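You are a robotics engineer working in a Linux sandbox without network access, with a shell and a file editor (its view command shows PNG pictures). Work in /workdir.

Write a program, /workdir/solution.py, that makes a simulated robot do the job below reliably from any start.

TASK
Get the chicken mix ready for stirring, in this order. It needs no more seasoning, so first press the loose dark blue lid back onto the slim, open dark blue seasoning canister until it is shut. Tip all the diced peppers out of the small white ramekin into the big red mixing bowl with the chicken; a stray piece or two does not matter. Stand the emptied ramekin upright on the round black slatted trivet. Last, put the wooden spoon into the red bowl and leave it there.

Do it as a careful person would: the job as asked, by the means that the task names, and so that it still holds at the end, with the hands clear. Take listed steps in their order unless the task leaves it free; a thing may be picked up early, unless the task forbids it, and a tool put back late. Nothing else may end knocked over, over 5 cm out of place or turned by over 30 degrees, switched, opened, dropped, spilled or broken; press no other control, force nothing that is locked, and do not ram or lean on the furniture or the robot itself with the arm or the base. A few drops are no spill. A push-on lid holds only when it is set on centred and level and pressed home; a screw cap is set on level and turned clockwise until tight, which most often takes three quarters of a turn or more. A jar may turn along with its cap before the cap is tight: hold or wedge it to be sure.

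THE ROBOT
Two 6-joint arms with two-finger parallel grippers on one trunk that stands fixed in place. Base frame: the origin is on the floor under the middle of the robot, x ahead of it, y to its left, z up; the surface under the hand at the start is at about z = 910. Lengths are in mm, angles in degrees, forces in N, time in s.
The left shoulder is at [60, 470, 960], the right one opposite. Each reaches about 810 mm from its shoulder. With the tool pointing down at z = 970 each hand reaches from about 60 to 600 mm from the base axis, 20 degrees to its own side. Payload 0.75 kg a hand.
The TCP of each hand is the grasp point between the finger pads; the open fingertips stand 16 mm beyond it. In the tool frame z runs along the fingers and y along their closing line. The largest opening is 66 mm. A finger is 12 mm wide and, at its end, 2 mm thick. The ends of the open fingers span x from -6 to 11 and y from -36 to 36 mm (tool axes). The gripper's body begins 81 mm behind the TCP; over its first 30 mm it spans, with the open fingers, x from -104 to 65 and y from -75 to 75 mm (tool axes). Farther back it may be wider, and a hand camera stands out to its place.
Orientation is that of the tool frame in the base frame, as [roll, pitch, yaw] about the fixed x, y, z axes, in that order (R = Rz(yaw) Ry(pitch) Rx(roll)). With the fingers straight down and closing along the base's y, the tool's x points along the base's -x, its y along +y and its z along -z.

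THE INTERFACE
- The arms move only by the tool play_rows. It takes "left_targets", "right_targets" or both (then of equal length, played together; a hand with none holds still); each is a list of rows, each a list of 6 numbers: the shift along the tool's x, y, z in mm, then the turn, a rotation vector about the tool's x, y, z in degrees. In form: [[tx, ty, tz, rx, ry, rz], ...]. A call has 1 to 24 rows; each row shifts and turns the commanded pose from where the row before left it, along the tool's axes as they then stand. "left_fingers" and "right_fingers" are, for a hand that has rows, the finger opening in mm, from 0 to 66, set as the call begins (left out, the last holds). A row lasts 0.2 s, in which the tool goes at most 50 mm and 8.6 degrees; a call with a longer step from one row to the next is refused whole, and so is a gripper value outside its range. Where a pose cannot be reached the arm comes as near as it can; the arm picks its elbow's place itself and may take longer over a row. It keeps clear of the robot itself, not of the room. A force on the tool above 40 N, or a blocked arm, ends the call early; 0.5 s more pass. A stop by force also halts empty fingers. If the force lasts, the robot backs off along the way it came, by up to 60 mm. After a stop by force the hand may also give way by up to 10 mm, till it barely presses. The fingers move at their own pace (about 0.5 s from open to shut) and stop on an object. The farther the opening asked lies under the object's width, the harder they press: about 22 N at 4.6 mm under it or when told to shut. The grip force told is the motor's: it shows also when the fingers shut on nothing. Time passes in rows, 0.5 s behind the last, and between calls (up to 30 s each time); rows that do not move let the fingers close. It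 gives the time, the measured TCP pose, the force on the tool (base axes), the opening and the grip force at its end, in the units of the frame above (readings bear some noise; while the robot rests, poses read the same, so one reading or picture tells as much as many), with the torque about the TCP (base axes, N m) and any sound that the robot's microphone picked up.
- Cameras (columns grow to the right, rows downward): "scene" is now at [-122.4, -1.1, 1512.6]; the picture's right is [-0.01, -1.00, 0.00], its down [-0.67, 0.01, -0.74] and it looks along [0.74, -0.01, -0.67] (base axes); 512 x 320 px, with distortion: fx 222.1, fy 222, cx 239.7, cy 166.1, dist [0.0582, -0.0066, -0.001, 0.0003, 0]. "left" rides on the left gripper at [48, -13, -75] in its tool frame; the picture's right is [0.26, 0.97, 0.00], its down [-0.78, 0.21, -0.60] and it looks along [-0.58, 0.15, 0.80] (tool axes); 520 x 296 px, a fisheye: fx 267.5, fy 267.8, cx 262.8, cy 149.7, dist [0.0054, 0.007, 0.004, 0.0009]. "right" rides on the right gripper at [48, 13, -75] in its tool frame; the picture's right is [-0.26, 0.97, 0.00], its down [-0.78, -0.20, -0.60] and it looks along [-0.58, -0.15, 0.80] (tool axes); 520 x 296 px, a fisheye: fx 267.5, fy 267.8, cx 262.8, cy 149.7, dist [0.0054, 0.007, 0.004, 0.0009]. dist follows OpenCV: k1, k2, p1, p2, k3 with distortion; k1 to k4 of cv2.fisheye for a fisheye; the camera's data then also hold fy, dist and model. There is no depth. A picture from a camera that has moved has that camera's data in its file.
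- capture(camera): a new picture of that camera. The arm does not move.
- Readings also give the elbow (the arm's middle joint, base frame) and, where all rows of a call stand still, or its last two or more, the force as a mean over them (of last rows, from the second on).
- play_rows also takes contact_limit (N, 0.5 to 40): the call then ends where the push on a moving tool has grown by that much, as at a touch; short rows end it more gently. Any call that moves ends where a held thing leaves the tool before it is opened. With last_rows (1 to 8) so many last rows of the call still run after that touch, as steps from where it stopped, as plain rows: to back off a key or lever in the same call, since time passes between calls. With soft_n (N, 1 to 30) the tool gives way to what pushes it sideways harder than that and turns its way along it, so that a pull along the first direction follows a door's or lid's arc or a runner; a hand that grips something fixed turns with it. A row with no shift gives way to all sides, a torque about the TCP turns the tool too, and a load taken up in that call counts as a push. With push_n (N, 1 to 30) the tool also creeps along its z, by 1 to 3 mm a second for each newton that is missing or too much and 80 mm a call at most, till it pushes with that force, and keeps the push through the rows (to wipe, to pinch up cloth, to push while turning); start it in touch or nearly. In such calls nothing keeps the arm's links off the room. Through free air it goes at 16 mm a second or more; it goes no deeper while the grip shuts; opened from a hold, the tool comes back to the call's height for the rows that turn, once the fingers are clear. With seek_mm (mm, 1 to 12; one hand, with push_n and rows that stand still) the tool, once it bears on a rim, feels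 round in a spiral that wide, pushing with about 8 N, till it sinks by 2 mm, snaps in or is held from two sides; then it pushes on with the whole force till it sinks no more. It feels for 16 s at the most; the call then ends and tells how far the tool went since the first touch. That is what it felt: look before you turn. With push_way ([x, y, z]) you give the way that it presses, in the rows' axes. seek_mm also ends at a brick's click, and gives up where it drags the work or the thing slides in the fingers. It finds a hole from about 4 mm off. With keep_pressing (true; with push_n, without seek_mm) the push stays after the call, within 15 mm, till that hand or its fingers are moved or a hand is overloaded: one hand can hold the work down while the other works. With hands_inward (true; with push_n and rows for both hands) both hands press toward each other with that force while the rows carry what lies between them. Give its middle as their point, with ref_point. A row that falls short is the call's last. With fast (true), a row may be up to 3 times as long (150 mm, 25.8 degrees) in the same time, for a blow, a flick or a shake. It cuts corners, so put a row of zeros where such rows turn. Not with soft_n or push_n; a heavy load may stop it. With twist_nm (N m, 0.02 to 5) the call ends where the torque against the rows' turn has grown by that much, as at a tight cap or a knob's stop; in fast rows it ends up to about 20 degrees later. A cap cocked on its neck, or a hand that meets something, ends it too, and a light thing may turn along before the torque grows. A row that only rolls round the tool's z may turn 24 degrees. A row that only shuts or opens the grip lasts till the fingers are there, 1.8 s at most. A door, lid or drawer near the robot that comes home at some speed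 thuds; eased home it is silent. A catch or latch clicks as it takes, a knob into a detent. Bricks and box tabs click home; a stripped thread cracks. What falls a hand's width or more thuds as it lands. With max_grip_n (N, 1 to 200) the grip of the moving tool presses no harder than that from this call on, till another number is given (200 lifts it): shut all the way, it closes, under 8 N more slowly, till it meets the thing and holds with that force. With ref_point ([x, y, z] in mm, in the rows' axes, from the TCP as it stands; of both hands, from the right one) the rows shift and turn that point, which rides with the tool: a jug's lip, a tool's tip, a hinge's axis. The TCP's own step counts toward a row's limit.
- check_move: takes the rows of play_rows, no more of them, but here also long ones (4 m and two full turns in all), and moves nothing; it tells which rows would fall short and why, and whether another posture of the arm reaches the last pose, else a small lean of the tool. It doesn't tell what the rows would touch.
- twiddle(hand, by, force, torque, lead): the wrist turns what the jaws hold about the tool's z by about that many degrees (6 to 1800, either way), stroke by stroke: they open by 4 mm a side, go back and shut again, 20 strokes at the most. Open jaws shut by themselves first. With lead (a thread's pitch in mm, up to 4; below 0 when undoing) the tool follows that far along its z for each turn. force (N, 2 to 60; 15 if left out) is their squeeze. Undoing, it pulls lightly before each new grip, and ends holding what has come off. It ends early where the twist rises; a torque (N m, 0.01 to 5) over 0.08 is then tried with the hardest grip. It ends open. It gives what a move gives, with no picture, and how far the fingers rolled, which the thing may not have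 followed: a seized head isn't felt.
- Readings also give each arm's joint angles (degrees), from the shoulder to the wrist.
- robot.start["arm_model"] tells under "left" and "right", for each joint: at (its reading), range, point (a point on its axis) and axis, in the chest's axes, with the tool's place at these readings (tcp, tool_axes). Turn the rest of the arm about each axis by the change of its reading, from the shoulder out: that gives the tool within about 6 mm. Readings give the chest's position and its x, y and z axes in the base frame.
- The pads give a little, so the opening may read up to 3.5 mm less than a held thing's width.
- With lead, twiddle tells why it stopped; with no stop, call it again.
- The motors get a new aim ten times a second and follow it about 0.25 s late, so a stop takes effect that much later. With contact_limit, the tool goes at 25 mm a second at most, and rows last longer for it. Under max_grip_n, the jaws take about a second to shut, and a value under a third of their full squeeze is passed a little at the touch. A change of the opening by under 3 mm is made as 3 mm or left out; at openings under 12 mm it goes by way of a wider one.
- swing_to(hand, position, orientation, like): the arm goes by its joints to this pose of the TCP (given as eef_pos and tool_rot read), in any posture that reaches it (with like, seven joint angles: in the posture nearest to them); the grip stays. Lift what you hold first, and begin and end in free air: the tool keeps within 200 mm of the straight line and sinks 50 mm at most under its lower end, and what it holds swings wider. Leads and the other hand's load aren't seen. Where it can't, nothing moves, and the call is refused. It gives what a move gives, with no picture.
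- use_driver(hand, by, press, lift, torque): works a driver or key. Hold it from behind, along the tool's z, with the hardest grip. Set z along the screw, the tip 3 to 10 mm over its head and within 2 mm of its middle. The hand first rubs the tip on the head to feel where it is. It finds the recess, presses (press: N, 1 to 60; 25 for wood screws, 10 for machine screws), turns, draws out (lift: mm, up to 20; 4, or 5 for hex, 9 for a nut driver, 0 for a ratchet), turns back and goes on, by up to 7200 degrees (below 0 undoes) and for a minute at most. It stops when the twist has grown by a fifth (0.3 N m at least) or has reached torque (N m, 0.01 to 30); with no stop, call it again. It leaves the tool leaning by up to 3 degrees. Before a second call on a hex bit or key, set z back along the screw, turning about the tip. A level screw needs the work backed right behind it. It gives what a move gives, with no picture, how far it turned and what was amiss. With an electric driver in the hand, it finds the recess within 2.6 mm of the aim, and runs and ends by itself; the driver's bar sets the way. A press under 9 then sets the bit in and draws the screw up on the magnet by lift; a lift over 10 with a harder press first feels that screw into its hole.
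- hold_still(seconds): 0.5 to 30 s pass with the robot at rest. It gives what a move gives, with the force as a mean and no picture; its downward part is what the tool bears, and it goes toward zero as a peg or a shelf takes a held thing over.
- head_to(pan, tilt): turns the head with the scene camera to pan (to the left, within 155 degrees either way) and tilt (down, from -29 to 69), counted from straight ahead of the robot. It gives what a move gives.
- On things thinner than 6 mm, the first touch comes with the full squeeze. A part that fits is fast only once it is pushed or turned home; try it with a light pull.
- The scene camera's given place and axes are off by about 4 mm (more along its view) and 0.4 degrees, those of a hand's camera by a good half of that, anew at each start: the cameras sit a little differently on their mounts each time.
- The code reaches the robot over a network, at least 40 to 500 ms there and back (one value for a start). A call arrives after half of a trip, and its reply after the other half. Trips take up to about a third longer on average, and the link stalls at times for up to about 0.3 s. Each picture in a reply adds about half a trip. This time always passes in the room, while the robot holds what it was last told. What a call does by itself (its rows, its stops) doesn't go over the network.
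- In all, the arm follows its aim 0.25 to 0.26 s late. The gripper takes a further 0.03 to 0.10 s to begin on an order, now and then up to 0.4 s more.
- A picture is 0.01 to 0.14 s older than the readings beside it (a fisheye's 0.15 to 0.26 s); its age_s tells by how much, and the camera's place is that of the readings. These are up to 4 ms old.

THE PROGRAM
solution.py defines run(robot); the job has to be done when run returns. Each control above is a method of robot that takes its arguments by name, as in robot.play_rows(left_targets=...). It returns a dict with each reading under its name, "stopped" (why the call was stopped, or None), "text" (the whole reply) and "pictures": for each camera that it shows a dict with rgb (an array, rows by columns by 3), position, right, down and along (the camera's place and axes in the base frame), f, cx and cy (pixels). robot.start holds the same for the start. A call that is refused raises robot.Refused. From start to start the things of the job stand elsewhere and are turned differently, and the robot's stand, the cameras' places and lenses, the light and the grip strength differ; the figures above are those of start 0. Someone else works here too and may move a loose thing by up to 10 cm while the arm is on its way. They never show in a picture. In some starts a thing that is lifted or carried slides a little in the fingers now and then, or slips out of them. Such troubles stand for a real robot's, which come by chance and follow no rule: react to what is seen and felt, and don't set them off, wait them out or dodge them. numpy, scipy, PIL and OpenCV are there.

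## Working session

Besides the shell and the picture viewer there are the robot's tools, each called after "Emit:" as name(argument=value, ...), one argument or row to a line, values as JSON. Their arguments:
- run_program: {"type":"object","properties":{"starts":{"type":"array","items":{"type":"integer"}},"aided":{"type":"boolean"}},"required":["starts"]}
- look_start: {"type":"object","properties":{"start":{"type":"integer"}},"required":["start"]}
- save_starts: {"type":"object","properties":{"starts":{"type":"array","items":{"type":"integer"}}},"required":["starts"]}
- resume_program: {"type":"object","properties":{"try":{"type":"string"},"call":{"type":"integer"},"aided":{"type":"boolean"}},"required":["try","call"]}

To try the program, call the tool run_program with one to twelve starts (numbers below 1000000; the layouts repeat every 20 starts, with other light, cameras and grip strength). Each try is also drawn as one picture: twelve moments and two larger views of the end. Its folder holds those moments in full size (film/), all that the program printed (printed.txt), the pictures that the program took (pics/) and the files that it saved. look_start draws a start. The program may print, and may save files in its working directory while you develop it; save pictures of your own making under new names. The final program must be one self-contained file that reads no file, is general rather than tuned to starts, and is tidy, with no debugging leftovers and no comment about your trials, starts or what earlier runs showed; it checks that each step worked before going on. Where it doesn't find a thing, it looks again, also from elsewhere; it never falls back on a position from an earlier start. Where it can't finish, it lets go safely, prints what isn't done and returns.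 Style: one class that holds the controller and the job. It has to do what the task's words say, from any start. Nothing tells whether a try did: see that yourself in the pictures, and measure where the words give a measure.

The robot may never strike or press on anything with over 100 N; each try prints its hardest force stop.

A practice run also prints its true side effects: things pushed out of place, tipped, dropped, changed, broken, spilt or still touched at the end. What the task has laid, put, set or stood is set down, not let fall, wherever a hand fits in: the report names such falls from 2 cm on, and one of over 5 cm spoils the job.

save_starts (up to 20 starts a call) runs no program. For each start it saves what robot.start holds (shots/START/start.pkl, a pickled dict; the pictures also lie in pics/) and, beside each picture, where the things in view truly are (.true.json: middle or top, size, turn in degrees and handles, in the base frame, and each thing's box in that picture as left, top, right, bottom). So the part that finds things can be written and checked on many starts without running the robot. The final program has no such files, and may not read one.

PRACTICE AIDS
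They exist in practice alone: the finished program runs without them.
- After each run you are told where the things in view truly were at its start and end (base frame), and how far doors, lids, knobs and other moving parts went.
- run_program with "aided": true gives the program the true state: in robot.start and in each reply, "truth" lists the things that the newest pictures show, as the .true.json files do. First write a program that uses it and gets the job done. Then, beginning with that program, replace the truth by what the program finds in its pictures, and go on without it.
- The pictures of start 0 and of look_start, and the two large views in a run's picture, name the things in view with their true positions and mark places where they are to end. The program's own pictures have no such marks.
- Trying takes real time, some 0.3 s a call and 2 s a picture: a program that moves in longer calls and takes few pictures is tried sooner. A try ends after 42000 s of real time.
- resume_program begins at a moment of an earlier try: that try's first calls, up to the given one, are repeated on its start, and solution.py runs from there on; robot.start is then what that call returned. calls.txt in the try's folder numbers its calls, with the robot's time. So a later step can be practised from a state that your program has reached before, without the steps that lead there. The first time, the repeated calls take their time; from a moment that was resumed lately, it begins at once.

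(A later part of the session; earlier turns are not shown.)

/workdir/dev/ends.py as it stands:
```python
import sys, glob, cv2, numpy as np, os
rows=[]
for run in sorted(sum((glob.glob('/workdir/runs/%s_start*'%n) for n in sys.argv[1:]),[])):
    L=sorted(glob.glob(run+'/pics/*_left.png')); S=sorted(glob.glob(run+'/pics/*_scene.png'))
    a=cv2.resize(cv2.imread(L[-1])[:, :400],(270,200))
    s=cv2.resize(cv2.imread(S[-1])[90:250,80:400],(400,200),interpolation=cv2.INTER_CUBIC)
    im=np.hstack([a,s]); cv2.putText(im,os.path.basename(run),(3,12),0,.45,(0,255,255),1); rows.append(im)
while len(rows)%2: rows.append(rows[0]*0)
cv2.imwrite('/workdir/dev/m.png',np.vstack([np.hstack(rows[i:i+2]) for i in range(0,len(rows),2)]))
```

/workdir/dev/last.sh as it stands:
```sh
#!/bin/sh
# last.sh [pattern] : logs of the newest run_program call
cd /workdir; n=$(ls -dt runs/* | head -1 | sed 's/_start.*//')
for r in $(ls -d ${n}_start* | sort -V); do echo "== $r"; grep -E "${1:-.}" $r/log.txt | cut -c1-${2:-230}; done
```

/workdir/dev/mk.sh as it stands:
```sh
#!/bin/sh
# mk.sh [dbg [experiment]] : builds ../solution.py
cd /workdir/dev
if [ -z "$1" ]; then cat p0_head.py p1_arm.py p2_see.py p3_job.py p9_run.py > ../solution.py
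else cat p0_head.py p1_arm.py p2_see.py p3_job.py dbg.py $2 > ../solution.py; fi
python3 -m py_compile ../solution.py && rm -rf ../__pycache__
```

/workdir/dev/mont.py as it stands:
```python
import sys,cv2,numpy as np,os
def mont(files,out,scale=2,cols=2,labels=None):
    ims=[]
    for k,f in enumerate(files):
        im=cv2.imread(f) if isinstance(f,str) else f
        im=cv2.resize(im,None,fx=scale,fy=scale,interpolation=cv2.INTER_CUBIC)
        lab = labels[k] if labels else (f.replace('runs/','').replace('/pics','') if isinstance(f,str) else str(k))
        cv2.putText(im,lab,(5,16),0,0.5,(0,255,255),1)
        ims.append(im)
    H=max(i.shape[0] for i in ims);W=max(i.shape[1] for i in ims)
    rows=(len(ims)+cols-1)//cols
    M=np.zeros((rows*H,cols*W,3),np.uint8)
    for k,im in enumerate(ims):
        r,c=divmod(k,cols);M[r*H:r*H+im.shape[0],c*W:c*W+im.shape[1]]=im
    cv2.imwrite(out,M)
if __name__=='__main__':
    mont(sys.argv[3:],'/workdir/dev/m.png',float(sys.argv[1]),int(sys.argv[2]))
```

Emit:
run_program(
  starts=[35,55,75,215,16],
  aided=true,
)

```text
start 35: the program ran to its end; ended at 69 s after 62 calls; force stops 0; side effects: none; picture: runs/088_start35/film.png
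truly, at the start (base frame, mm): seasoning canister middle [500.0, -180.0, 965.0], turned -90.0 degrees; ramekin middle [460.0, 290.0, 939.0], turned -90.0 degrees; mixing bowl middle [500.0, 50.0, 966.0], turned -90.0 degrees; trivet middle [440.0, 460.0, 919.0], turned -90.0 degrees; wooden spoon middle [637.0, -245.0, 922.0], turned -89.0 degrees; canister lid middle [440.0, -280.0, 914.0], turned -90.0 degrees
truly, at the end (base frame, mm): seasoning canister middle [500.0, -180.0, 965.0], turned -90.0 degrees; ramekin middle [460.0, 290.0, 939.0], turned -90.0 degrees; mixing bowl middle [500.0, 50.0, 966.0], turned -90.0 degrees; trivet middle [440.0, 460.0, 919.0], turned -90.0 degrees; wooden spoon middle [422.0, 73.0, 1007.0], turned -54.0 degrees; canister lid middle [440.0, -280.0, 914.0], turned -90.0 degrees

start 55: the program ran to its end; ended at 66 s after 58 calls; force stops 0; side effects: none; picture: runs/088_start55/film.png
truly, at the start (base frame, mm): seasoning canister middle [500.0, -180.0, 965.0], turned -90.0 degrees; ramekin middle [460.0, 290.0, 939.0], turned -90.0 degrees; mixing bowl middle [500.0, 50.0, 966.0], turned -90.0 degrees; trivet middle [440.0, 460.0, 919.0], turned -90.0 degrees; wooden spoon middle [637.0, -245.0, 922.0], turned -89.0 degrees; canister lid middle [440.0, -280.0, 914.0], turned -90.0 degrees
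truly, at the end (base frame, mm): seasoning canister middle [500.0, -180.0, 965.0], turned -90.0 degrees; ramekin middle [460.0, 290.0, 939.0], turned -90.0 degrees; mixing bowl middle [500.0, 49.0, 966.0], turned -91.0 degrees; trivet middle [440.0, 460.0, 919.0], turned -90.0 degrees; wooden spoon middle [445.0, 95.0, 1006.0], turned -54.0 degrees; canister lid middle [440.0, -280.0, 914.0], turned -90.0 degrees

start 75: the program ran to its end; ended at 66 s after 57 calls; force stops 0; side effects: none; picture: runs/088_start75/film.png
truly, at the start (base frame, mm): seasoning canister middle [500.0, -180.0, 965.0], turned -90.0 degrees; ramekin middle [460.0, 290.0, 939.0], turned -90.0 degrees; mixing bowl middle [500.0, 50.0, 966.0], turned -90.0 degrees; trivet middle [440.0, 460.0, 919.0], turned -90.0 degrees; wooden spoon middle [637.0, -245.0, 922.0], turned -89.0 degrees; canister lid middle [440.0, -280.0, 914.0], turned -90.0 degrees
truly, at the end (base frame, mm): seasoning canister middle [500.0, -180.0, 965.0], turned -90.0 degrees; ramekin middle [460.0, 290.0, 939.0], turned -90.0 degrees; mixing bowl middle [499.0, 50.0, 966.0], turned -91.0 degrees; trivet middle [440.0, 460.0, 919.0], turned -90.0 degrees; wooden spoon middle [436.0, 81.0, 1004.0], turned -43.0 degrees; canister lid middle [440.0, -280.0, 914.0], turned -90.0 degrees

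start 215: the program ran to its end; ended at 77 s after 56 calls; force stops 0; side effects: none; picture: runs/088_start215/film.png
truly, at the start (base frame, mm): seasoning canister middle [500.0, -180.0, 965.0], turned -90.0 degrees; ramekin middle [460.0, 290.0, 939.0], turned -90.0 degrees; mixing bowl middle [500.0, 50.0, 966.0], turned -90.0 degrees; trivet middle [440.0, 460.0, 919.0], turned -90.0 degrees; wooden spoon middle [637.0, -245.0, 922.0], turned -89.0 degrees; canister lid middle [440.0, -280.0, 914.0], turned -90.0 degrees
truly, at the end (base frame, mm): seasoning canister middle [500.0, -180.0, 965.0], turned -90.0 degrees; ramekin middle [460.0, 290.0, 939.0], turned -90.0 degrees; mixing bowl middle [500.0, 50.0, 966.0], turned -90.0 degrees; trivet middle [440.0, 460.0, 919.0], turned -90.0 degrees; wooden spoon middle [432.0, 84.0, 1007.0], turned -38.0 degrees; canister lid middle [440.0, -280.0, 914.0], turned -90.0 degrees

start 16: the program ran to its end; ended at 69 s after 63 calls; force stops 0; side effects: none; picture: runs/088_start16/film.png
truly, at the start (base frame, mm): seasoning canister middle [450.0, -280.0, 965.0], turned -90.0 degrees; ramekin middle [410.0, 190.0, 939.0], turned -90.0 degrees; mixing bowl middle [450.0, -50.0, 966.0], turned -90.0 degrees; trivet middle [390.0, 360.0, 919.0], turned -90.0 degrees; wooden spoon middle [587.0, -345.0, 922.0], turned -89.0 degrees; canister lid middle [390.0, -380.0, 914.0], turned -90.0 degrees; spoon rest middle [587.0, -335.0, 917.0], turned -89.0 degrees; top worktop unit drawer middle [508.0, 370.0, 780.0], slid to 0.0 (shut 0.0, open 475.0)
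truly, at the end (base frame, mm): seasoning canister middle [450.0, -280.0, 965.0], turned -90.0 degrees; ramekin middle [410.0, 190.0, 939.0], turned -90.0 degrees; mixing bowl middle [450.0, -50.0, 966.0], turned -90.0 degrees; trivet middle [390.0, 360.0, 919.0], turned -90.0 degrees; wooden spoon middle [458.0, 17.0, 1005.0], turned -90.0 degrees; canister lid middle [390.0, -380.0, 914.0], turned -90.0 degrees; spoon rest middle [590.0, -335.0, 917.0], turned -89.0 degrees; top worktop unit drawer middle [508.0, 370.0, 780.0], slid to 0.0 (shut 0.0, open 475.0)
truly, parts that move: top worktop unit drawer slides from 0 (shut) to 475 (open) mm: 0 at the start, 0 to 0 on the way, 0 at the end
```

```bash
cd /workdir; dev/last.sh 'LOWER|PRINT|STOP|choice|grip 0|load' 190
```

```text
== runs/088_start16
 grip choice [ 88 180 -15  16] [  5.  28.  66.  15.  69. -92.] 2.9s
LOWER span 500 None
LOWERED      c24 t=24 pos [ 585.5 -375.6  936.6] lead [ 2.6  0.4 13.8] F [-9.7 -0.7 -2.3] w 28.1 g 0.4 q [  5  26  80  16  57 -94]
LOWERED spoon [588.0, -345.0, 922.0] tilt 0 yaw -89.0
 grip 0      c28 t=28 pos [ 585.9 -375.5  934.7] lead [0.8 0.5 0.7] F [-2.2 -1.6  6.8] w 9.9 g 32.9 q [  5  26  81  17  57 -94]
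 load v8 spoon [ 89.1   1.5 -10. ] tilt [1.  0.3] at [ 586.9 -464.9  943.4] w 9.9 g 32.2 match 0.21/22 | true spoon [587.0, -346.0, 943.0] tilt 2 yaw -89.0 
 load v9 spoon [ 89.1   1.5 -10. ] tilt [1.3 0.5] at [ 549.9 -469.4 1085.9] w 9.9 g 33.3 match 0.24/22 | true spoon [550.0, -351.0, 1084.0] tilt 2 yaw -89.0 
 load v12 spoon [ 89.1   1.5 -10. ] tilt [ -0.  -19.4] at [ 421.5 -116.9 1081.9] w 9.9 g 33.5 match 0.21/22 | true spoon [424.0, -12.0, 1120.0] tilt 18 yaw -89.0 
LOWER span 531 pitch 20
LOWERED      c52 t=57 pos [ 451.6   -3.9 1007.7] lead [ 0.1  0.3 17.7] F [9.2 9.3 5.1] w 9.9 g 32.9 q [ 47  27  70  15  45 -49]
LOWERED spoon [457.0, 22.0, 1006.0] tilt 24 yaw -89.0
== runs/088_start35
 grip choice [125 180 -15  24] [ 19.  39.  49.   8.  65. -78.] 11.6s
LOWER span 543 None
LOWERED      c21 t=26 pos [ 637.9 -241.8  940.7] lead [ 2.1  0.8 17.9] F [-12.   -4.7  -4.3] w 27.6 g 0.1 q [ 20  37  63   6  51 -74]
LOWERED spoon [641.0, -243.0, 922.0] tilt 0 yaw -89.0
 grip 0      c25 t=30 pos [ 639.8 -239.8  937.6] lead [-0.6 -0.8  1.3] F [3.9 0.6 9.5] w 10.5 g 29.8 q [ 20  37  63   6  50 -74]
 load v7 spoon [126.    6.4 -31.6] tilt [2.6 4.2] at [ 622.7 -372.6  946.2] w 10.5 g 30.0 match 0.60/22 | true spoon [639.0, -246.0, 934.0] tilt 17 yaw -89.0 
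 load v8 spoon [129.8   3.  -16.6] tilt [ 2.  -1.5] at [ 557.2 -401.3 1084.6] w 10.5 g 30.2 match 0.63/22 | true spoon [566.0, -278.0, 1086.0] tilt 17 yaw -90.0 
 load v11 spoon [129.8   2.5 -16.7] tilt [ 13.5 -23. ] at [ 423.4  -84.4 1080.7] w 10.5 g 30.0 match 0.60/22 | true spoon [368.0, 11.0, 1126.0] tilt 29 yaw -55.0 
LOWER span 560 pitch 28
LOWERED      c51 t=58 pos [ 419.3   66.1 1034.1] lead [-0.7 -0.3 19. ] F [2.3 3.3 2.7] w 10.5 g 30.3 q [ 48  34  58  37  51 -85]
LOWERED spoon [420.0, 73.0, 1008.0] tilt 26 yaw -53.0
== runs/088_start55
 grip choice [125 180 -15  24] [ 20.  40.  48.   7.  65. -75.] 12.4s
LOWER span 549 None
LOWERED      c21 t=25 pos [ 638.8 -232.9  940.2] lead [ 1.7  0.9 18.4] F [21.8  8.   7. ] w 27.7 g 0.0 q [ 21  38  60   5  53 -71]
LOWERED spoon [642.0, -244.0, 922.0] tilt 13 yaw -90.0
 grip 0      c25 t=29 pos [ 639.8 -233.1  936.6] lead [-0.1  1.1  1.8] F [11.4  3.9 10.2] w 10.5 g 23.9 q [ 21  38  61   5  51 -71]
 load v7 spoon [124.3   7.8 -18.4] tilt [ 1.5 -2.7] at [ 626.3 -356.3  939.2] w 10.5 g 24.1 match 0.39/22 | true spoon [641.0, -243.0, 941.0] tilt 17 yaw -89.0 
 load v8 spoon [124.3   7.8 -18.4] tilt [ 1.6 -2.6] at [ 546.5 -388.5 1082. ] w 10.5 g 24.1 match 0.37/22 | true spoon [563.0, -278.0, 1083.0] tilt 17 yaw -91.0 
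 load v11 spoon [124.3   7.8 -18.4] tilt [  0.3 -29.7] at [ 452.9  -47.2 1080. ] w 10.5 g 23.5 match 0.37/22 | true spoon [409.0, 46.0, 1123.0] tilt 24 yaw -55.0 
LOWER span 550 pitch 28
LOWERED      c47 t=54 pos [ 435.4   91.7 1038.5] lead [-0.4 -0.1 20.9] F [-12.3 -13.3  -6.6] w 10.5 g 23.8 q [ 52  34  61  30  33 -80]
LOWERED spoon [442.0, 96.0, 1014.0] tilt 25 yaw -54.0
== runs/088_start75
 grip choice [125 180 -15  24] [ 20.  39.  49.   7.  65. -76.] 11.0s
LOWER span 548 None
LOWERED      c21 t=26 pos [ 638.5 -228.8  940.4] lead [ 1.6  0.4 18.2] F [18.4  7.5  5.6] w 28.0 g 0.1 q [ 21  38  61   5  52 -71]
LOWERED spoon [640.0, -243.0, 922.0] tilt 0 yaw -89.0
 grip 0      c25 t=29 pos [ 639.7 -228.3  937.4] lead [-0.3  0.2  1.2] F [4.3 2.7 9.2] w 10.5 g 28.7 q [ 21  38  62   5  50 -71]
 load v7 spoon [127.    2.4 -18.4] tilt [ 2.2 -1.4] at [ 630.7 -357.6  937.7] w 10.5 g 29.3 match 0.71/22 | true spoon [639.0, -245.0, 937.0] tilt 17 yaw -89.0 
 load v8 spoon [127.1   2.1 -17.8] tilt [ 2.2 -1.3] at [ 551.8 -389.7 1084.3] w 10.5 g 29.3 match 0.61/22 | true spoon [562.0, -280.0, 1084.0] tilt 17 yaw -90.0 
 load v11 spoon [127.1   1.9 -17.8] tilt [  3.1 -23.8] at [ 461.8  -34.2 1080.5] w 10.5 g 28.6 match 0.64/22 | true spoon [388.0, 43.0, 1106.0] tilt 17 yaw -40.0 
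LOWER span 546 pitch 20
LOWERED      c46 t=55 pos [ 411.2   84.4 1032.4] lead [-2.1 -0.2 18.8] F [9.2 9.4 4.9] w 10.5 g 28.9 q [  50   33   63   40   41 -102]
LOWERED spoon [421.0, 88.0, 1004.0] tilt 19 yaw -39.0
== runs/088_start215
 grip choice [125 180 -15  24] [ 21.  38.  51.   7.  64. -76.] 6.9s
LOWER span 548 None
LOWERED      c21 t=30 pos [ 637.4 -228.4  940.4] lead [ 1.9  0.9 18.4] F [-4.9 -1.7 -1.3] w 27.8 g 0.1 q [ 21  38  61   5  52 -71]
LOWERED spoon [640.0, -244.0, 922.0] tilt 0 yaw -89.0
 grip 0      c25 t=34 pos [ 638.8 -227.6  937.4] lead [-0.1  0.   1.5] F [3.7 0.7 9. ] w 10.8 g 22.6 q [ 21  38  61   5  51 -71]
 load v7 spoon [126.5   3.  -16.7] tilt [ 1.5 -1.6] at [ 630.9 -355.1  938. ] w 10.6 g 23.5 match 0.69/22 | true spoon [639.0, -245.0, 939.0] tilt 17 yaw -89.0 
 load v8 spoon [126.6   2.8 -16.1] tilt [ 1.  -1.6] at [ 554.5 -386.1 1084.7] w 10.6 g 23.4 match 0.63/22 | true spoon [563.0, -279.0, 1086.0] tilt 16 yaw -90.0 
 load v11 spoon [126.7   2.6 -15.9] tilt [  3.  -23.9] at [ 459.6  -34.5 1081.6] w 10.6 g 22.6 match 0.63/22 | true spoon [387.0, 40.0, 1108.0] tilt 17 yaw -40.0 
LOWER span 545 pitch 20
LOWERED      c45 t=63 pos [ 409.9   82.  1036. ] lead [-2.5  0.6 18.7] F [-4.4 -5.7 -2.1] w 10.8 g 23.2 q [  50   33   62   39   43 -102]
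LOWERED spoon [423.0, 85.0, 1007.0] tilt 21 yaw -36.0
```

```bash
cd /workdir/dev; ./mk.sh; cp ../solution.py old/clean_c12b.py
```

```text
(no output)
```

Emit:
run_program(
  starts=[1018,1019,1020,1021,1022,1023,1024,1035],
)

```text
start 1018: the program ran to its end; ended at 321 s after 255 calls; force stops 0; side effects: none; picture: runs/089_start1018/film.png
truly, at the start (base frame, mm): seasoning canister middle [400.0, -280.0, 965.0], turned -90.0 degrees; ramekin middle [360.0, 190.0, 939.0], turned -90.0 degrees; mixing bowl middle [400.0, -50.0, 966.0], turned -90.0 degrees; trivet middle [340.0, 360.0, 919.0], turned -90.0 degrees; wooden spoon middle [537.0, -345.0, 922.0], turned -89.0 degrees; canister lid middle [340.0, -380.0, 914.0], turned -90.0 degrees; spoon rest middle [537.0, -335.0, 917.0], turned -89.0 degrees; top worktop unit drawer middle [458.0, 370.0, 780.0], slid to 0.0 (shut 0.0, open 475.0)
truly, at the end (base frame, mm): seasoning canister middle [400.0, -280.0, 965.0], turned -90.0 degrees; ramekin middle [338.0, 357.0, 957.0], turned -95.0 degrees; mixing bowl middle [400.0, -50.0, 966.0], turned -90.0 degrees; trivet middle [340.0, 360.0, 919.0], turned -90.0 degrees; wooden spoon middle [394.0, 16.0, 1005.0], turned -90.0 degrees; canister lid middle [400.0, -280.0, 1018.0], turned -96.0 degrees; spoon rest middle [537.0, -335.0, 917.0], turned -89.0 degrees; top worktop unit drawer middle [458.0, 370.0, 780.0], slid to 0.0 (shut 0.0, open 475.0)
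truly, parts that move: top worktop unit drawer slides from 0 (shut) to 475 (open) mm: 0 at the start, 0 to 0 on the way, 0 at the end; right pan cupboard door turns from 0 (shut) to 108 (open) degrees: 0 at the start, 0 to 0 on the way, 0 at the end; left pan cupboard door turns from 0 (shut) to 108 (open) degrees: 0 at the start, 0 to 0 on the way, 0 at the end; second worktop unit drawer slides from 0 (shut) to 475 (open) mm: 0 at the start, 0 to 0 on the way, 0 at the end
done

start 1019: the program ran to its end; ended at 354 s after 223 calls; force stops 0; side effects: none; picture: runs/089_start1019/film.png
truly, at the start (base frame, mm): seasoning canister middle [400.0, -180.0, 965.0], turned -90.0 degrees; ramekin middle [360.0, 290.0, 939.0], turned -90.0 degrees; mixing bowl middle [400.0, 50.0, 966.0], turned -90.0 degrees; trivet middle [340.0, 460.0, 919.0], turned -90.0 degrees; wooden spoon middle [537.0, -245.0, 922.0], turned -89.0 degrees; canister lid middle [340.0, -280.0, 914.0], turned -90.0 degrees; chip bowl middle [580.0, -650.0, 953.0], turned -90.0 degrees; top worktop unit drawer middle [458.0, 470.0, 780.0], slid to 0.0 (shut 0.0, open 475.0); spoon rest middle [537.0, -235.0, 917.0], turned -89.0 degrees
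truly, at the end (base frame, mm): seasoning canister middle [400.0, -180.0, 965.0], turned -90.0 degrees; ramekin middle [346.0, 462.0, 957.0], turned -62.0 degrees; mixing bowl middle [400.0, 50.0, 966.0], turned -90.0 degrees; trivet middle [340.0, 460.0, 919.0], turned -90.0 degrees; wooden spoon middle [391.0, 124.0, 1009.0], turned -88.0 degrees; canister lid middle [400.0, -180.0, 1018.0], turned -76.0 degrees; chip bowl middle [580.0, -650.0, 953.0], turned -90.0 degrees; spoon rest middle [536.0, -235.0, 917.0], turned -89.0 degrees; top worktop unit drawer middle [458.0, 470.0, 780.0], slid to 0.0 (shut 0.0, open 475.0)
truly, parts that move: top worktop unit drawer slides from 0 (shut) to 475 (open) mm: 0 at the start, 0 to 0 on the way, 0 at the end; right pan cupboard door turns from 0 (shut) to 108 (open) degrees: 0 at the start, 0 to 0 on the way, 0 at the end; second worktop unit drawer slides from 0 (shut) to 475 (open) mm: 0 at the start, 0 to 0 on the way, 0 at the end
done

start 1020: the program ran to its end; ended at 587 s after 420 calls; force stops 0; side effects: none; picture: runs/089_start1020/film.png
truly, at the start (base frame, mm): seasoning canister middle [400.0, -280.0, 965.0], turned -90.0 degrees; ramekin middle [360.0, 190.0, 939.0], turned -90.0 degrees; mixing bowl middle [400.0, -50.0, 966.0], turned -90.0 degrees; trivet middle [340.0, 360.0, 919.0], turned -90.0 degrees; wooden spoon middle [537.0, -345.0, 922.0], turned -89.0 degrees; canister lid middle [340.0, -380.0, 914.0], turned -90.0 degrees; spoon rest middle [537.0, -335.0, 917.0], turned -89.0 degrees; top worktop unit drawer middle [458.0, 370.0, 780.0], slid to 0.0 (shut 0.0, open 475.0)
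truly, at the end (base frame, mm): seasoning canister middle [400.0, -280.0, 965.0], turned -90.0 degrees; ramekin middle [339.0, 358.0, 957.0], turned -97.0 degrees; mixing bowl middle [400.0, -50.0, 966.0], turned -90.0 degrees; trivet middle [340.0, 360.0, 919.0], turned -90.0 degrees; wooden spoon middle [546.0, -339.0, 922.0], turned -90.0 degrees; canister lid middle [400.0, -280.0, 1018.0], turned -90.0 degrees; spoon rest middle [545.0, -330.0, 917.0], turned -90.0 degrees; top worktop unit drawer middle [458.0, 370.0, 780.0], slid to 0.0 (shut 0.0, open 475.0)
truly, parts that move: top worktop unit drawer slides from 0 (shut) to 475 (open) mm: 0 at the start, 0 to 0 on the way, 0 at the end; right pan cupboard door turns from 0 (shut) to 108 (open) degrees: 0 at the start, 0 to 0 on the way, 0 at the end; left pan cupboard door turns from 0 (shut) to 108 (open) degrees: 0 at the start, 0 to 0 on the way, 0 at the end; second worktop unit drawer slides from 0 (shut) to 475 (open) mm: 0 at the start, 0 to 0 on the way, 0 at the end
could not put the spoon into the bowl: the right hand has no way to get there
could not put the spoon into the bowl: the right hand has no way to get there
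could not put the spoon into the bowl: the right hand has no way to get there
could not put the spoon into the bowl: the right hand has no way to get there
could not put the spoon into the bowl: the right hand has no way to get there
could not put the spoon into the bowl: the right hand has no way to get there
not done: put the spoon into the bowl

start 1021: the program ran to its end; ended at 304 s after 231 calls; force stops 0; side effects: none; picture: runs/089_start1021/film.png
truly, at the start (base frame, mm): seasoning canister middle [400.0, -280.0, 965.0], turned -90.0 degrees; ramekin middle [360.0, 190.0, 939.0], turned -90.0 degrees; mixing bowl middle [400.0, -50.0, 966.0], turned -90.0 degrees; trivet middle [340.0, 360.0, 919.0], turned -90.0 degrees; wooden spoon middle [537.0, -345.0, 922.0], turned -89.0 degrees; canister lid middle [340.0, -380.0, 914.0], turned -90.0 degrees; spoon rest middle [537.0, -335.0, 917.0], turned -89.0 degrees; top worktop unit drawer middle [458.0, 370.0, 780.0], slid to 0.0 (shut 0.0, open 475.0); chip bowl middle [580.0, -750.0, 953.0], turned -90.0 degrees
truly, at the end (base frame, mm): seasoning canister middle [403.0, -281.0, 965.0], turned -91.0 degrees; ramekin middle [344.0, 365.0, 957.0], turned -81.0 degrees; mixing bowl middle [400.0, -50.0, 966.0], turned -90.0 degrees; trivet middle [340.0, 360.0, 919.0], turned -90.0 degrees; wooden spoon middle [397.0, 16.0, 1005.0], turned -91.0 degrees; canister lid middle [403.0, -281.0, 1018.0], turned -87.0 degrees; spoon rest middle [537.0, -335.0, 917.0], turned -89.0 degrees; top worktop unit drawer middle [458.0, 370.0, 780.0], slid to 0.0 (shut 0.0, open 475.0)
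truly, parts that move: top worktop unit drawer slides from 0 (shut) to 475 (open) mm: 0 at the start, 0 to 0 on the way, 0 at the end; right pan cupboard door turns from 0 (shut) to 108 (open) degrees: 0 at the start, 0 to 0 on the way, 0 at the end; left pan cupboard door turns from 0 (shut) to 108 (open) degrees: 0 at the start, 0 to 0 on the way, 0 at the end; second worktop unit drawer slides from 0 (shut) to 475 (open) mm: 0 at the start, 0 to 0 on the way, 0 at the end
done

start 1022: the program ran to its end; ended at 328 s after 242 calls; force stops 0; side effects: none; picture: runs/089_start1022/film.png
truly, at the start (base frame, mm): seasoning canister middle [400.0, -180.0, 965.0], turned -90.0 degrees; ramekin middle [360.0, 290.0, 939.0], turned -90.0 degrees; mixing bowl middle [400.0, 50.0, 966.0], turned -90.0 degrees; trivet middle [340.0, 460.0, 919.0], turned -90.0 degrees; wooden spoon middle [537.0, -245.0, 922.0], turned -89.0 degrees; canister lid middle [340.0, -280.0, 914.0], turned -90.0 degrees; chip bowl middle [580.0, -650.0, 953.0], turned -90.0 degrees; top worktop unit drawer middle [458.0, 470.0, 780.0], slid to 0.0 (shut 0.0, open 475.0); spoon rest middle [537.0, -235.0, 917.0], turned -89.0 degrees
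truly, at the end (base frame, mm): seasoning canister middle [403.0, -180.0, 965.0], turned -90.0 degrees; ramekin middle [340.0, 463.0, 957.0], turned -48.0 degrees; mixing bowl middle [400.0, 50.0, 966.0], turned -90.0 degrees; trivet middle [340.0, 460.0, 919.0], turned -90.0 degrees; wooden spoon middle [410.0, 119.0, 1009.0], turned -105.0 degrees; canister lid middle [403.0, -180.0, 1018.0], turned -85.0 degrees; chip bowl middle [580.0, -650.0, 953.0], turned -90.0 degrees; top worktop unit drawer middle [458.0, 470.0, 780.0], slid to 0.0 (shut 0.0, open 475.0); spoon rest middle [538.0, -235.0, 917.0], turned -89.0 degrees
truly, parts that move: top worktop unit drawer slides from 0 (shut) to 475 (open) mm: 0 at the start, 0 to 0 on the way, 0 at the end; right pan cupboard door turns from 0 (shut) to 108 (open) degrees: 0 at the start, 0 to 0 on the way, 0 at the end; second worktop unit drawer slides from 0 (shut) to 475 (open) mm: 0 at the start, 0 to 0 on the way, 0 at the end
done

start 1023: the program ran to its end; ended at 306 s after 235 calls; force stops 0; side effects: none; picture: runs/089_start1023/film.png
truly, at the start (base frame, mm): seasoning canister middle [400.0, -280.0, 965.0], turned -90.0 degrees; ramekin middle [360.0, 190.0, 939.0], turned -90.0 degrees; mixing bowl middle [400.0, -50.0, 966.0], turned -90.0 degrees; trivet middle [340.0, 360.0, 919.0], turned -90.0 degrees; wooden spoon middle [537.0, -345.0, 922.0], turned -89.0 degrees; canister lid middle [340.0, -380.0, 914.0], turned -90.0 degrees; spoon rest middle [537.0, -335.0, 917.0], turned -89.0 degrees; top worktop unit drawer middle [458.0, 370.0, 780.0], slid to 0.0 (shut 0.0, open 475.0)
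truly, at the end (base frame, mm): seasoning canister middle [403.0, -281.0, 965.0], turned -90.0 degrees; ramekin middle [343.0, 364.0, 957.0], turned -100.0 degrees; mixing bowl middle [400.0, -50.0, 966.0], turned -90.0 degrees; trivet middle [340.0, 360.0, 919.0], turned -90.0 degrees; wooden spoon middle [397.0, 11.0, 1004.0], turned -90.0 degrees; canister lid middle [403.0, -281.0, 1018.0], turned -94.0 degrees; spoon rest middle [537.0, -335.0, 917.0], turned -89.0 degrees; top worktop unit drawer middle [458.0, 370.0, 780.0], slid to 0.0 (shut 0.0, open 475.0); chip bowl middle [580.0, -750.0, 953.0], turned -90.0 degrees
truly, parts that move: top worktop unit drawer slides from 0 (shut) to 475 (open) mm: 0 at the start, 0 to 0 on the way, 0 at the end; right pan cupboard door turns from 0 (shut) to 108 (open) degrees: 0 at the start, 0 to 0 on the way, 0 at the end; left pan cupboard door turns from 0 (shut) to 108 (open) degrees: 0 at the start, 0 to 0 on the way, 0 at the end; second worktop unit drawer slides from 0 (shut) to 475 (open) mm: 0 at the start, 0 to 0 on the way, 0 at the end
done

start 1024: the program ran to its end; ended at 356 s after 227 calls; force stops 0; side effects: none; picture: runs/089_start1024/film.png
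truly, at the start (base frame, mm): seasoning canister middle [400.0, -280.0, 965.0], turned -90.0 degrees; ramekin middle [360.0, 190.0, 939.0], turned -90.0 degrees; mixing bowl middle [400.0, -50.0, 966.0], turned -90.0 degrees; trivet middle [340.0, 360.0, 919.0], turned -90.0 degrees; wooden spoon middle [537.0, -345.0, 922.0], turned -89.0 degrees; canister lid middle [340.0, -380.0, 914.0], turned -90.0 degrees; spoon rest middle [537.0, -335.0, 917.0], turned -89.0 degrees; top worktop unit drawer middle [458.0, 370.0, 780.0], slid to 0.0 (shut 0.0, open 475.0)
truly, at the end (base frame, mm): seasoning canister middle [402.0, -280.0, 965.0], turned -90.0 degrees; ramekin middle [341.0, 360.0, 957.0], turned -82.0 degrees; mixing bowl middle [400.0, -50.0, 966.0], turned -90.0 degrees; trivet middle [340.0, 360.0, 919.0], turned -90.0 degrees; wooden spoon middle [402.0, 10.0, 1003.0], turned -92.0 degrees; canister lid middle [402.0, -280.0, 1018.0], turned -87.0 degrees; spoon rest middle [542.0, -334.0, 917.0], turned -89.0 degrees; top worktop unit drawer middle [458.0, 370.0, 780.0], slid to 0.0 (shut 0.0, open 475.0)
truly, parts that move: top worktop unit drawer slides from 0 (shut) to 475 (open) mm: 0 at the start, 0 to 0 on the way, 0 at the end; right pan cupboard door turns from 0 (shut) to 108 (open) degrees: 0 at the start, 0 to 0 on the way, 0 at the end; left pan cupboard door turns from 0 (shut) to 108 (open) degrees: 0 at the start, 0 to 0 on the way, 0 at the end; second worktop unit drawer slides from 0 (shut) to 475 (open) mm: 0 at the start, 0 to 0 on the way, 0 at the end
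done

start 1035: the program ran to its end; ended at 360 s after 257 calls; force stops 0; side effects: none; picture: runs/089_start1035/film.png
truly, at the start (base frame, mm): seasoning canister middle [500.0, -180.0, 965.0], turned -90.0 degrees; ramekin middle [460.0, 290.0, 939.0], turned -90.0 degrees; mixing bowl middle [500.0, 50.0, 966.0], turned -90.0 degrees; trivet middle [440.0, 460.0, 919.0], turned -90.0 degrees; wooden spoon middle [637.0, -245.0, 922.0], turned -89.0 degrees; canister lid middle [440.0, -280.0, 914.0], turned -90.0 degrees
truly, at the end (base frame, mm): seasoning canister middle [499.0, -184.0, 965.0], turned -89.0 degrees; ramekin middle [431.0, 469.0, 957.0], turned -53.0 degrees; mixing bowl middle [500.0, 50.0, 966.0], turned -91.0 degrees; trivet middle [440.0, 460.0, 919.0], turned -90.0 degrees; wooden spoon middle [436.0, 73.0, 1004.0], turned -46.0 degrees; canister lid middle [499.0, -184.0, 1018.0], turned -78.0 degrees
truly, parts that move: right pan cupboard door turns from 0 (shut) to 108 (open) degrees: 0 at the start, 0 to 0 on the way, 0 at the end; top worktop unit drawer slides from 0 (shut) to 475 (open) mm: 0 at the start, 0 to 0 on the way, 0 at the end; second worktop unit drawer slides from 0 (shut) to 475 (open) mm: 0 at the start, 0 to 0 on the way, 0 at the end
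done
```

```bash
cd /workdir/dev; python3 ends.py 089
```

```text
(no output)
```

View /workdir/dev/m.png

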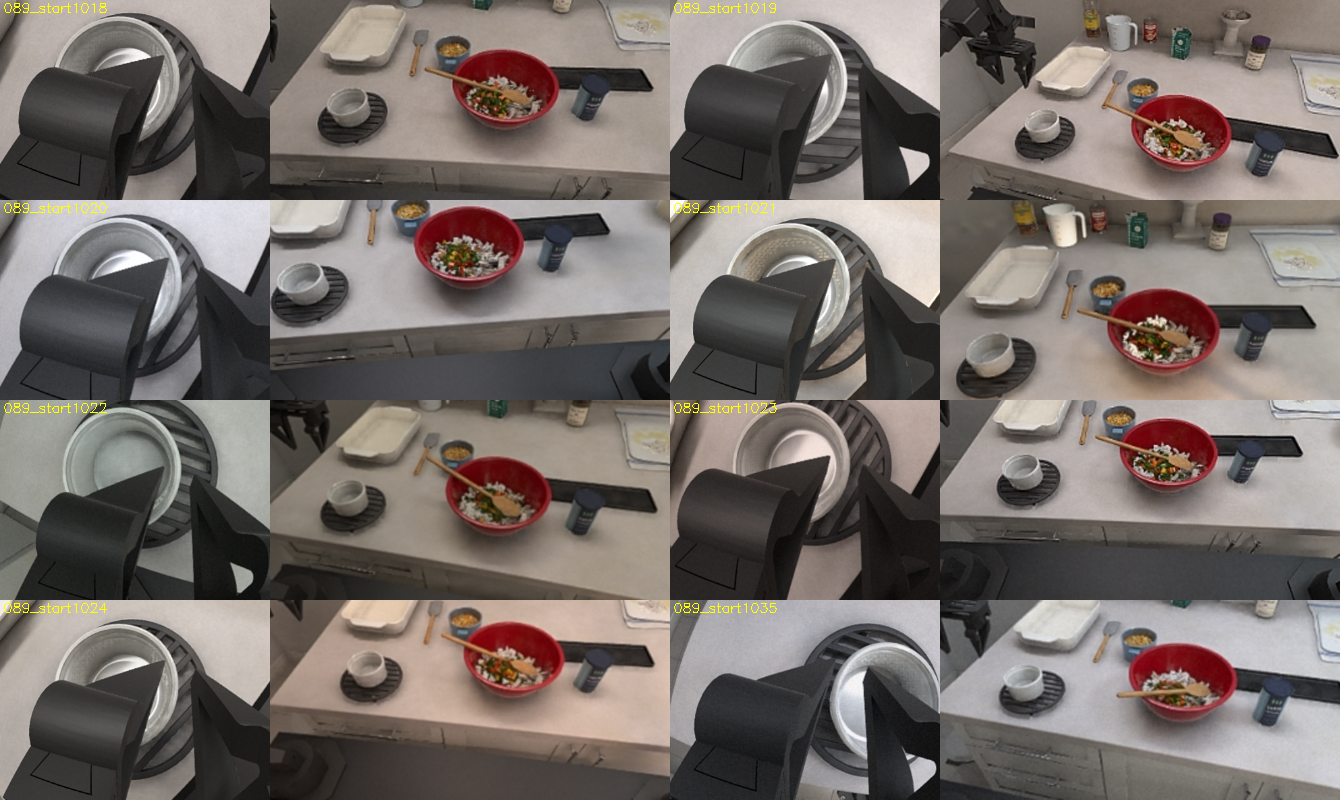

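```bash
cd /workdir/dev; ./mk.sh dbg
```

```text
(no output)
```

Emit:
run_program(
  starts=[1020],
  aided=true,
)

```text
start 1020: the program ran to its end; ended at 321 s after 227 calls; force stops 0; side effects: none; picture: runs/090_start1020/film.png
truly, at the start (base frame, mm): seasoning canister middle [400.0, -280.0, 965.0], turned -90.0 degrees; ramekin middle [360.0, 190.0, 939.0], turned -90.0 degrees; mixing bowl middle [400.0, -50.0, 966.0], turned -90.0 degrees; trivet middle [340.0, 360.0, 919.0], turned -90.0 degrees; wooden spoon middle [537.0, -345.0, 922.0], turned -89.0 degrees; canister lid middle [340.0, -380.0, 914.0], turned -90.0 degrees; spoon rest middle [537.0, -335.0, 917.0], turned -89.0 degrees; top worktop unit drawer middle [458.0, 370.0, 780.0], slid to 0.0 (shut 0.0, open 475.0)
truly, at the end (base frame, mm): seasoning canister middle [401.0, -280.0, 965.0], turned -90.0 degrees; ramekin middle [339.0, 361.0, 957.0], turned -81.0 degrees; mixing bowl middle [400.0, -50.0, 966.0], turned -90.0 degrees; trivet middle [340.0, 360.0, 919.0], turned -90.0 degrees; wooden spoon middle [396.0, 14.0, 1005.0], turned -88.0 degrees; canister lid middle [401.0, -280.0, 1018.0], turned -91.0 degrees; spoon rest middle [535.0, -334.0, 917.0], turned -89.0 degrees; top worktop unit drawer middle [458.0, 370.0, 780.0], slid to 0.0 (shut 0.0, open 475.0)
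truly, parts that move: top worktop unit drawer slides from 0 (shut) to 475 (open) mm: 0 at the start, 0 to 0 on the way, 0 at the end; right pan cupboard door turns from 0 (shut) to 108 (open) degrees: 0 at the start, 0 to 0 on the way, 0 at the end; left pan cupboard door turns from 0 (shut) to 108 (open) degrees: 0 at the start, 0 to 0 on the way, 0 at the end; second worktop unit drawer slides from 0 (shut) to 475 (open) mm: 0 at the start, 0 to 0 on the way, 0 at the end
done
```

```bash
cd /workdir; dev/last.sh 'spoon|PRINT|STOP|choice|moved' 230 | head -40
```

```text
== runs/090_start1020
 grip choice [-63.   1.] [  36.  -26.  132. -147.  -36.  -47.] 0.8s
 moved bowl False [-0.  -0.7  0. ] score 0.66
 moved trivet False [0.4 0.5 0. ] score 0.92
survey c177 spoon [ 552.1 -455.5] [13.2 -2. ]
 grip choice [ 88 180 -30   0] [  0.  28.  68.  30.  85. -94.] 0.9s
 sight v37 spoon [ 537.4 -454.9  907. ] err [-1.5 -1.4 -3. ] off [-0.7  0.1 -0.1 -2.1  0.7 -0.6] score 0.00 match 0.93/1
 sight v38 spoon [ 536.9 -455.   908.5] err [-1.9 -1.5 -1.5] off [-0.7  0.1 -0.1 -2.1  0.7 -0.6] score 0.00 match 0.99/1
 load v39 spoon [ 75.3   3.  -40.4] tilt [0.7 8.1] at [ 533.3 -455.6  951.6] w 10.0 g 32.6 match 0.66/22 | true spoon [536.0, -345.0, 945.0] tilt 4 yaw -89.0 
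 load v40 spoon [ 75.3   2.8 -40.4] tilt [1.  7.9] at [ 502.6 -455.4 1095.1] w 10.0 g 32.6 match 0.54/22 | true spoon [504.0, -346.0, 1088.0] tilt 4 yaw -89.0 
 moved bowl False [0.2 0.  0. ] score 0.80
 moved bowl False [0.  0.7 0. ] score 0.73
 load v43 spoon [ 81.1  -0.2 -32.7] tilt [  0.2 -25.2] at [ 407.2  -77.7 1072.8] w 10.0 g 33.0 match 0.72/22 | true spoon [394.0, 18.0, 1121.0] tilt 27 yaw -87.0 
PRINT done
END t=320 calls 227 lid [401.0, -280.0, 1018.0] tilt 0 yaw -91.0 canister [401.0, -280.0, 965.0] tilt 0 yaw -90.0 ramekin [339.0, 361.0, 957.0] tilt 0 yaw -81.0 bowl [400.0, -50.0, 966.0] tilt 0 yaw -90.0 trivet [340.0, 360.0, 919
```

```bash
cd /workdir; P=runs/089_start1020/pics; ls $P | grep png | tail -75 | head -30 | tr '\n' ' '; F=$(ls $P/*_right.png | tail -24 | head -6); python3 dev/mont.py 1 3 $F; for f in $F; do head -c 170 ${f%.png}.json; echo; done; grep -n "" runs/089_start1020/calls.txt | sed -n '188,235p' | cut -d: -f2 | tr '\n' ';'
```

```text
054_right.png 058_right.png 066_right.png 070_right.png 073_right.png 086_right.png 092_right.png 105_right.png 111_right.png 125_right.png 131_right.png 137_right.png 153_scene.png 155_scene.png 159_left.png 163_left.png 170_left.png 174_scene.png 177_scene.png 179_left.png 188_left.png 190_left.png 192_scene.png 195_scene.png 198_left.png 213_left.png 219_scene.png 221_scene.png 223_scene.png 225_scene.png {"position": [535.9, -440.1, 1070.9], "right": [-0.9702, 0.2035, 0.1316], "down": [0.1964, 0.343, 0.9186], "along": [0.1418, 0.917, -0.3727], "f": 267.5, "cx": 262.8, "cy
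{"position": [526.2, -439.6, 997.4], "right": [-0.9627, 0.233, 0.1375], "down": [0.2123, 0.3359, 0.9177], "along": [0.1676, 0.9127, -0.3728], "f": 267.5, "cx": 262.8, "cy
{"position": [527.3, -440.1, 997.9], "right": [-0.9638, 0.2291, 0.137], "down": [0.2107, 0.3383, 0.9171], "along": [0.1638, 0.9127, -0.3743], "f": 267.5, "cx": 262.8, "cy
{"position": [494.4, -440.0, 1140.1], "right": [-0.9656, 0.2153, 0.1458], "down": [0.2135, 0.3365, 0.9172], "along": [0.1485, 0.9167, -0.3709], "f": 267.5, "cx": 262.8, "
{"position": [536.0, -441.2, 1071.5], "right": [-0.9715, 0.1987, 0.1293], "down": [0.1923, 0.342, 0.9198], "along": [0.1385, 0.9185, -0.3705], "f": 267.5, "cx": 262.8, "c
{"position": [530.2, -439.7, 997.3], "right": [-0.9631, 0.2349, 0.1312], "down": [0.2071, 0.336, 0.9188], "along": [0.1716, 0.9121, -0.3723], "f": 267.5, "cx": 262.8, "cy
188 276.8 s capture;189 278.1 s hold_still;190 278.3 s capture;191 279.6 s hold_still;192 279.8 s capture;193 281.3 s hold_still;194 281.5 s capture;195 284.9 s swing_to;196 286.7 s play_rows;197 287.9 s hold_still;198 288.1 s capture;199 289.9 s play_rows;200 291.1 s hold_still;201 291.3 s capture;202 292.6 s play_rows;203 293.9 s play_rows;204 294.9 s play_rows;205 296.0 s play_rows;206 297.1 s play_rows;207 298.6 s play_rows;208 299.5 s play_rows;209 300.7 s play_rows;210 302.2 s play_rows;211 303.9 s play_rows;212 305.1 s hold_still;213 305.3 s capture;214 308.4 s play_rows;215 309.6 s hold_still;216 309.7 s capture;217 311.6 s hold_still;218 311.8 s capture;219 313.5 s play_rows;220 314.4 s play_rows;221 318.1 s play_rows;222 319.6 s play_rows;223 322.1 s play_rows;224 324.0 s play_rows;225 326.3 s play_rows;226 328.2 s swing_to;227 329.6 s play_rows;228 330.8 s hold_still;229 331.0 s capture;230 332.3 s hold_still;231 332.5 s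 capture;232 334.0 s hold_still;233 334.2 s capture;234 338.3 s swing_to;235 339.8 s play_rows;
```

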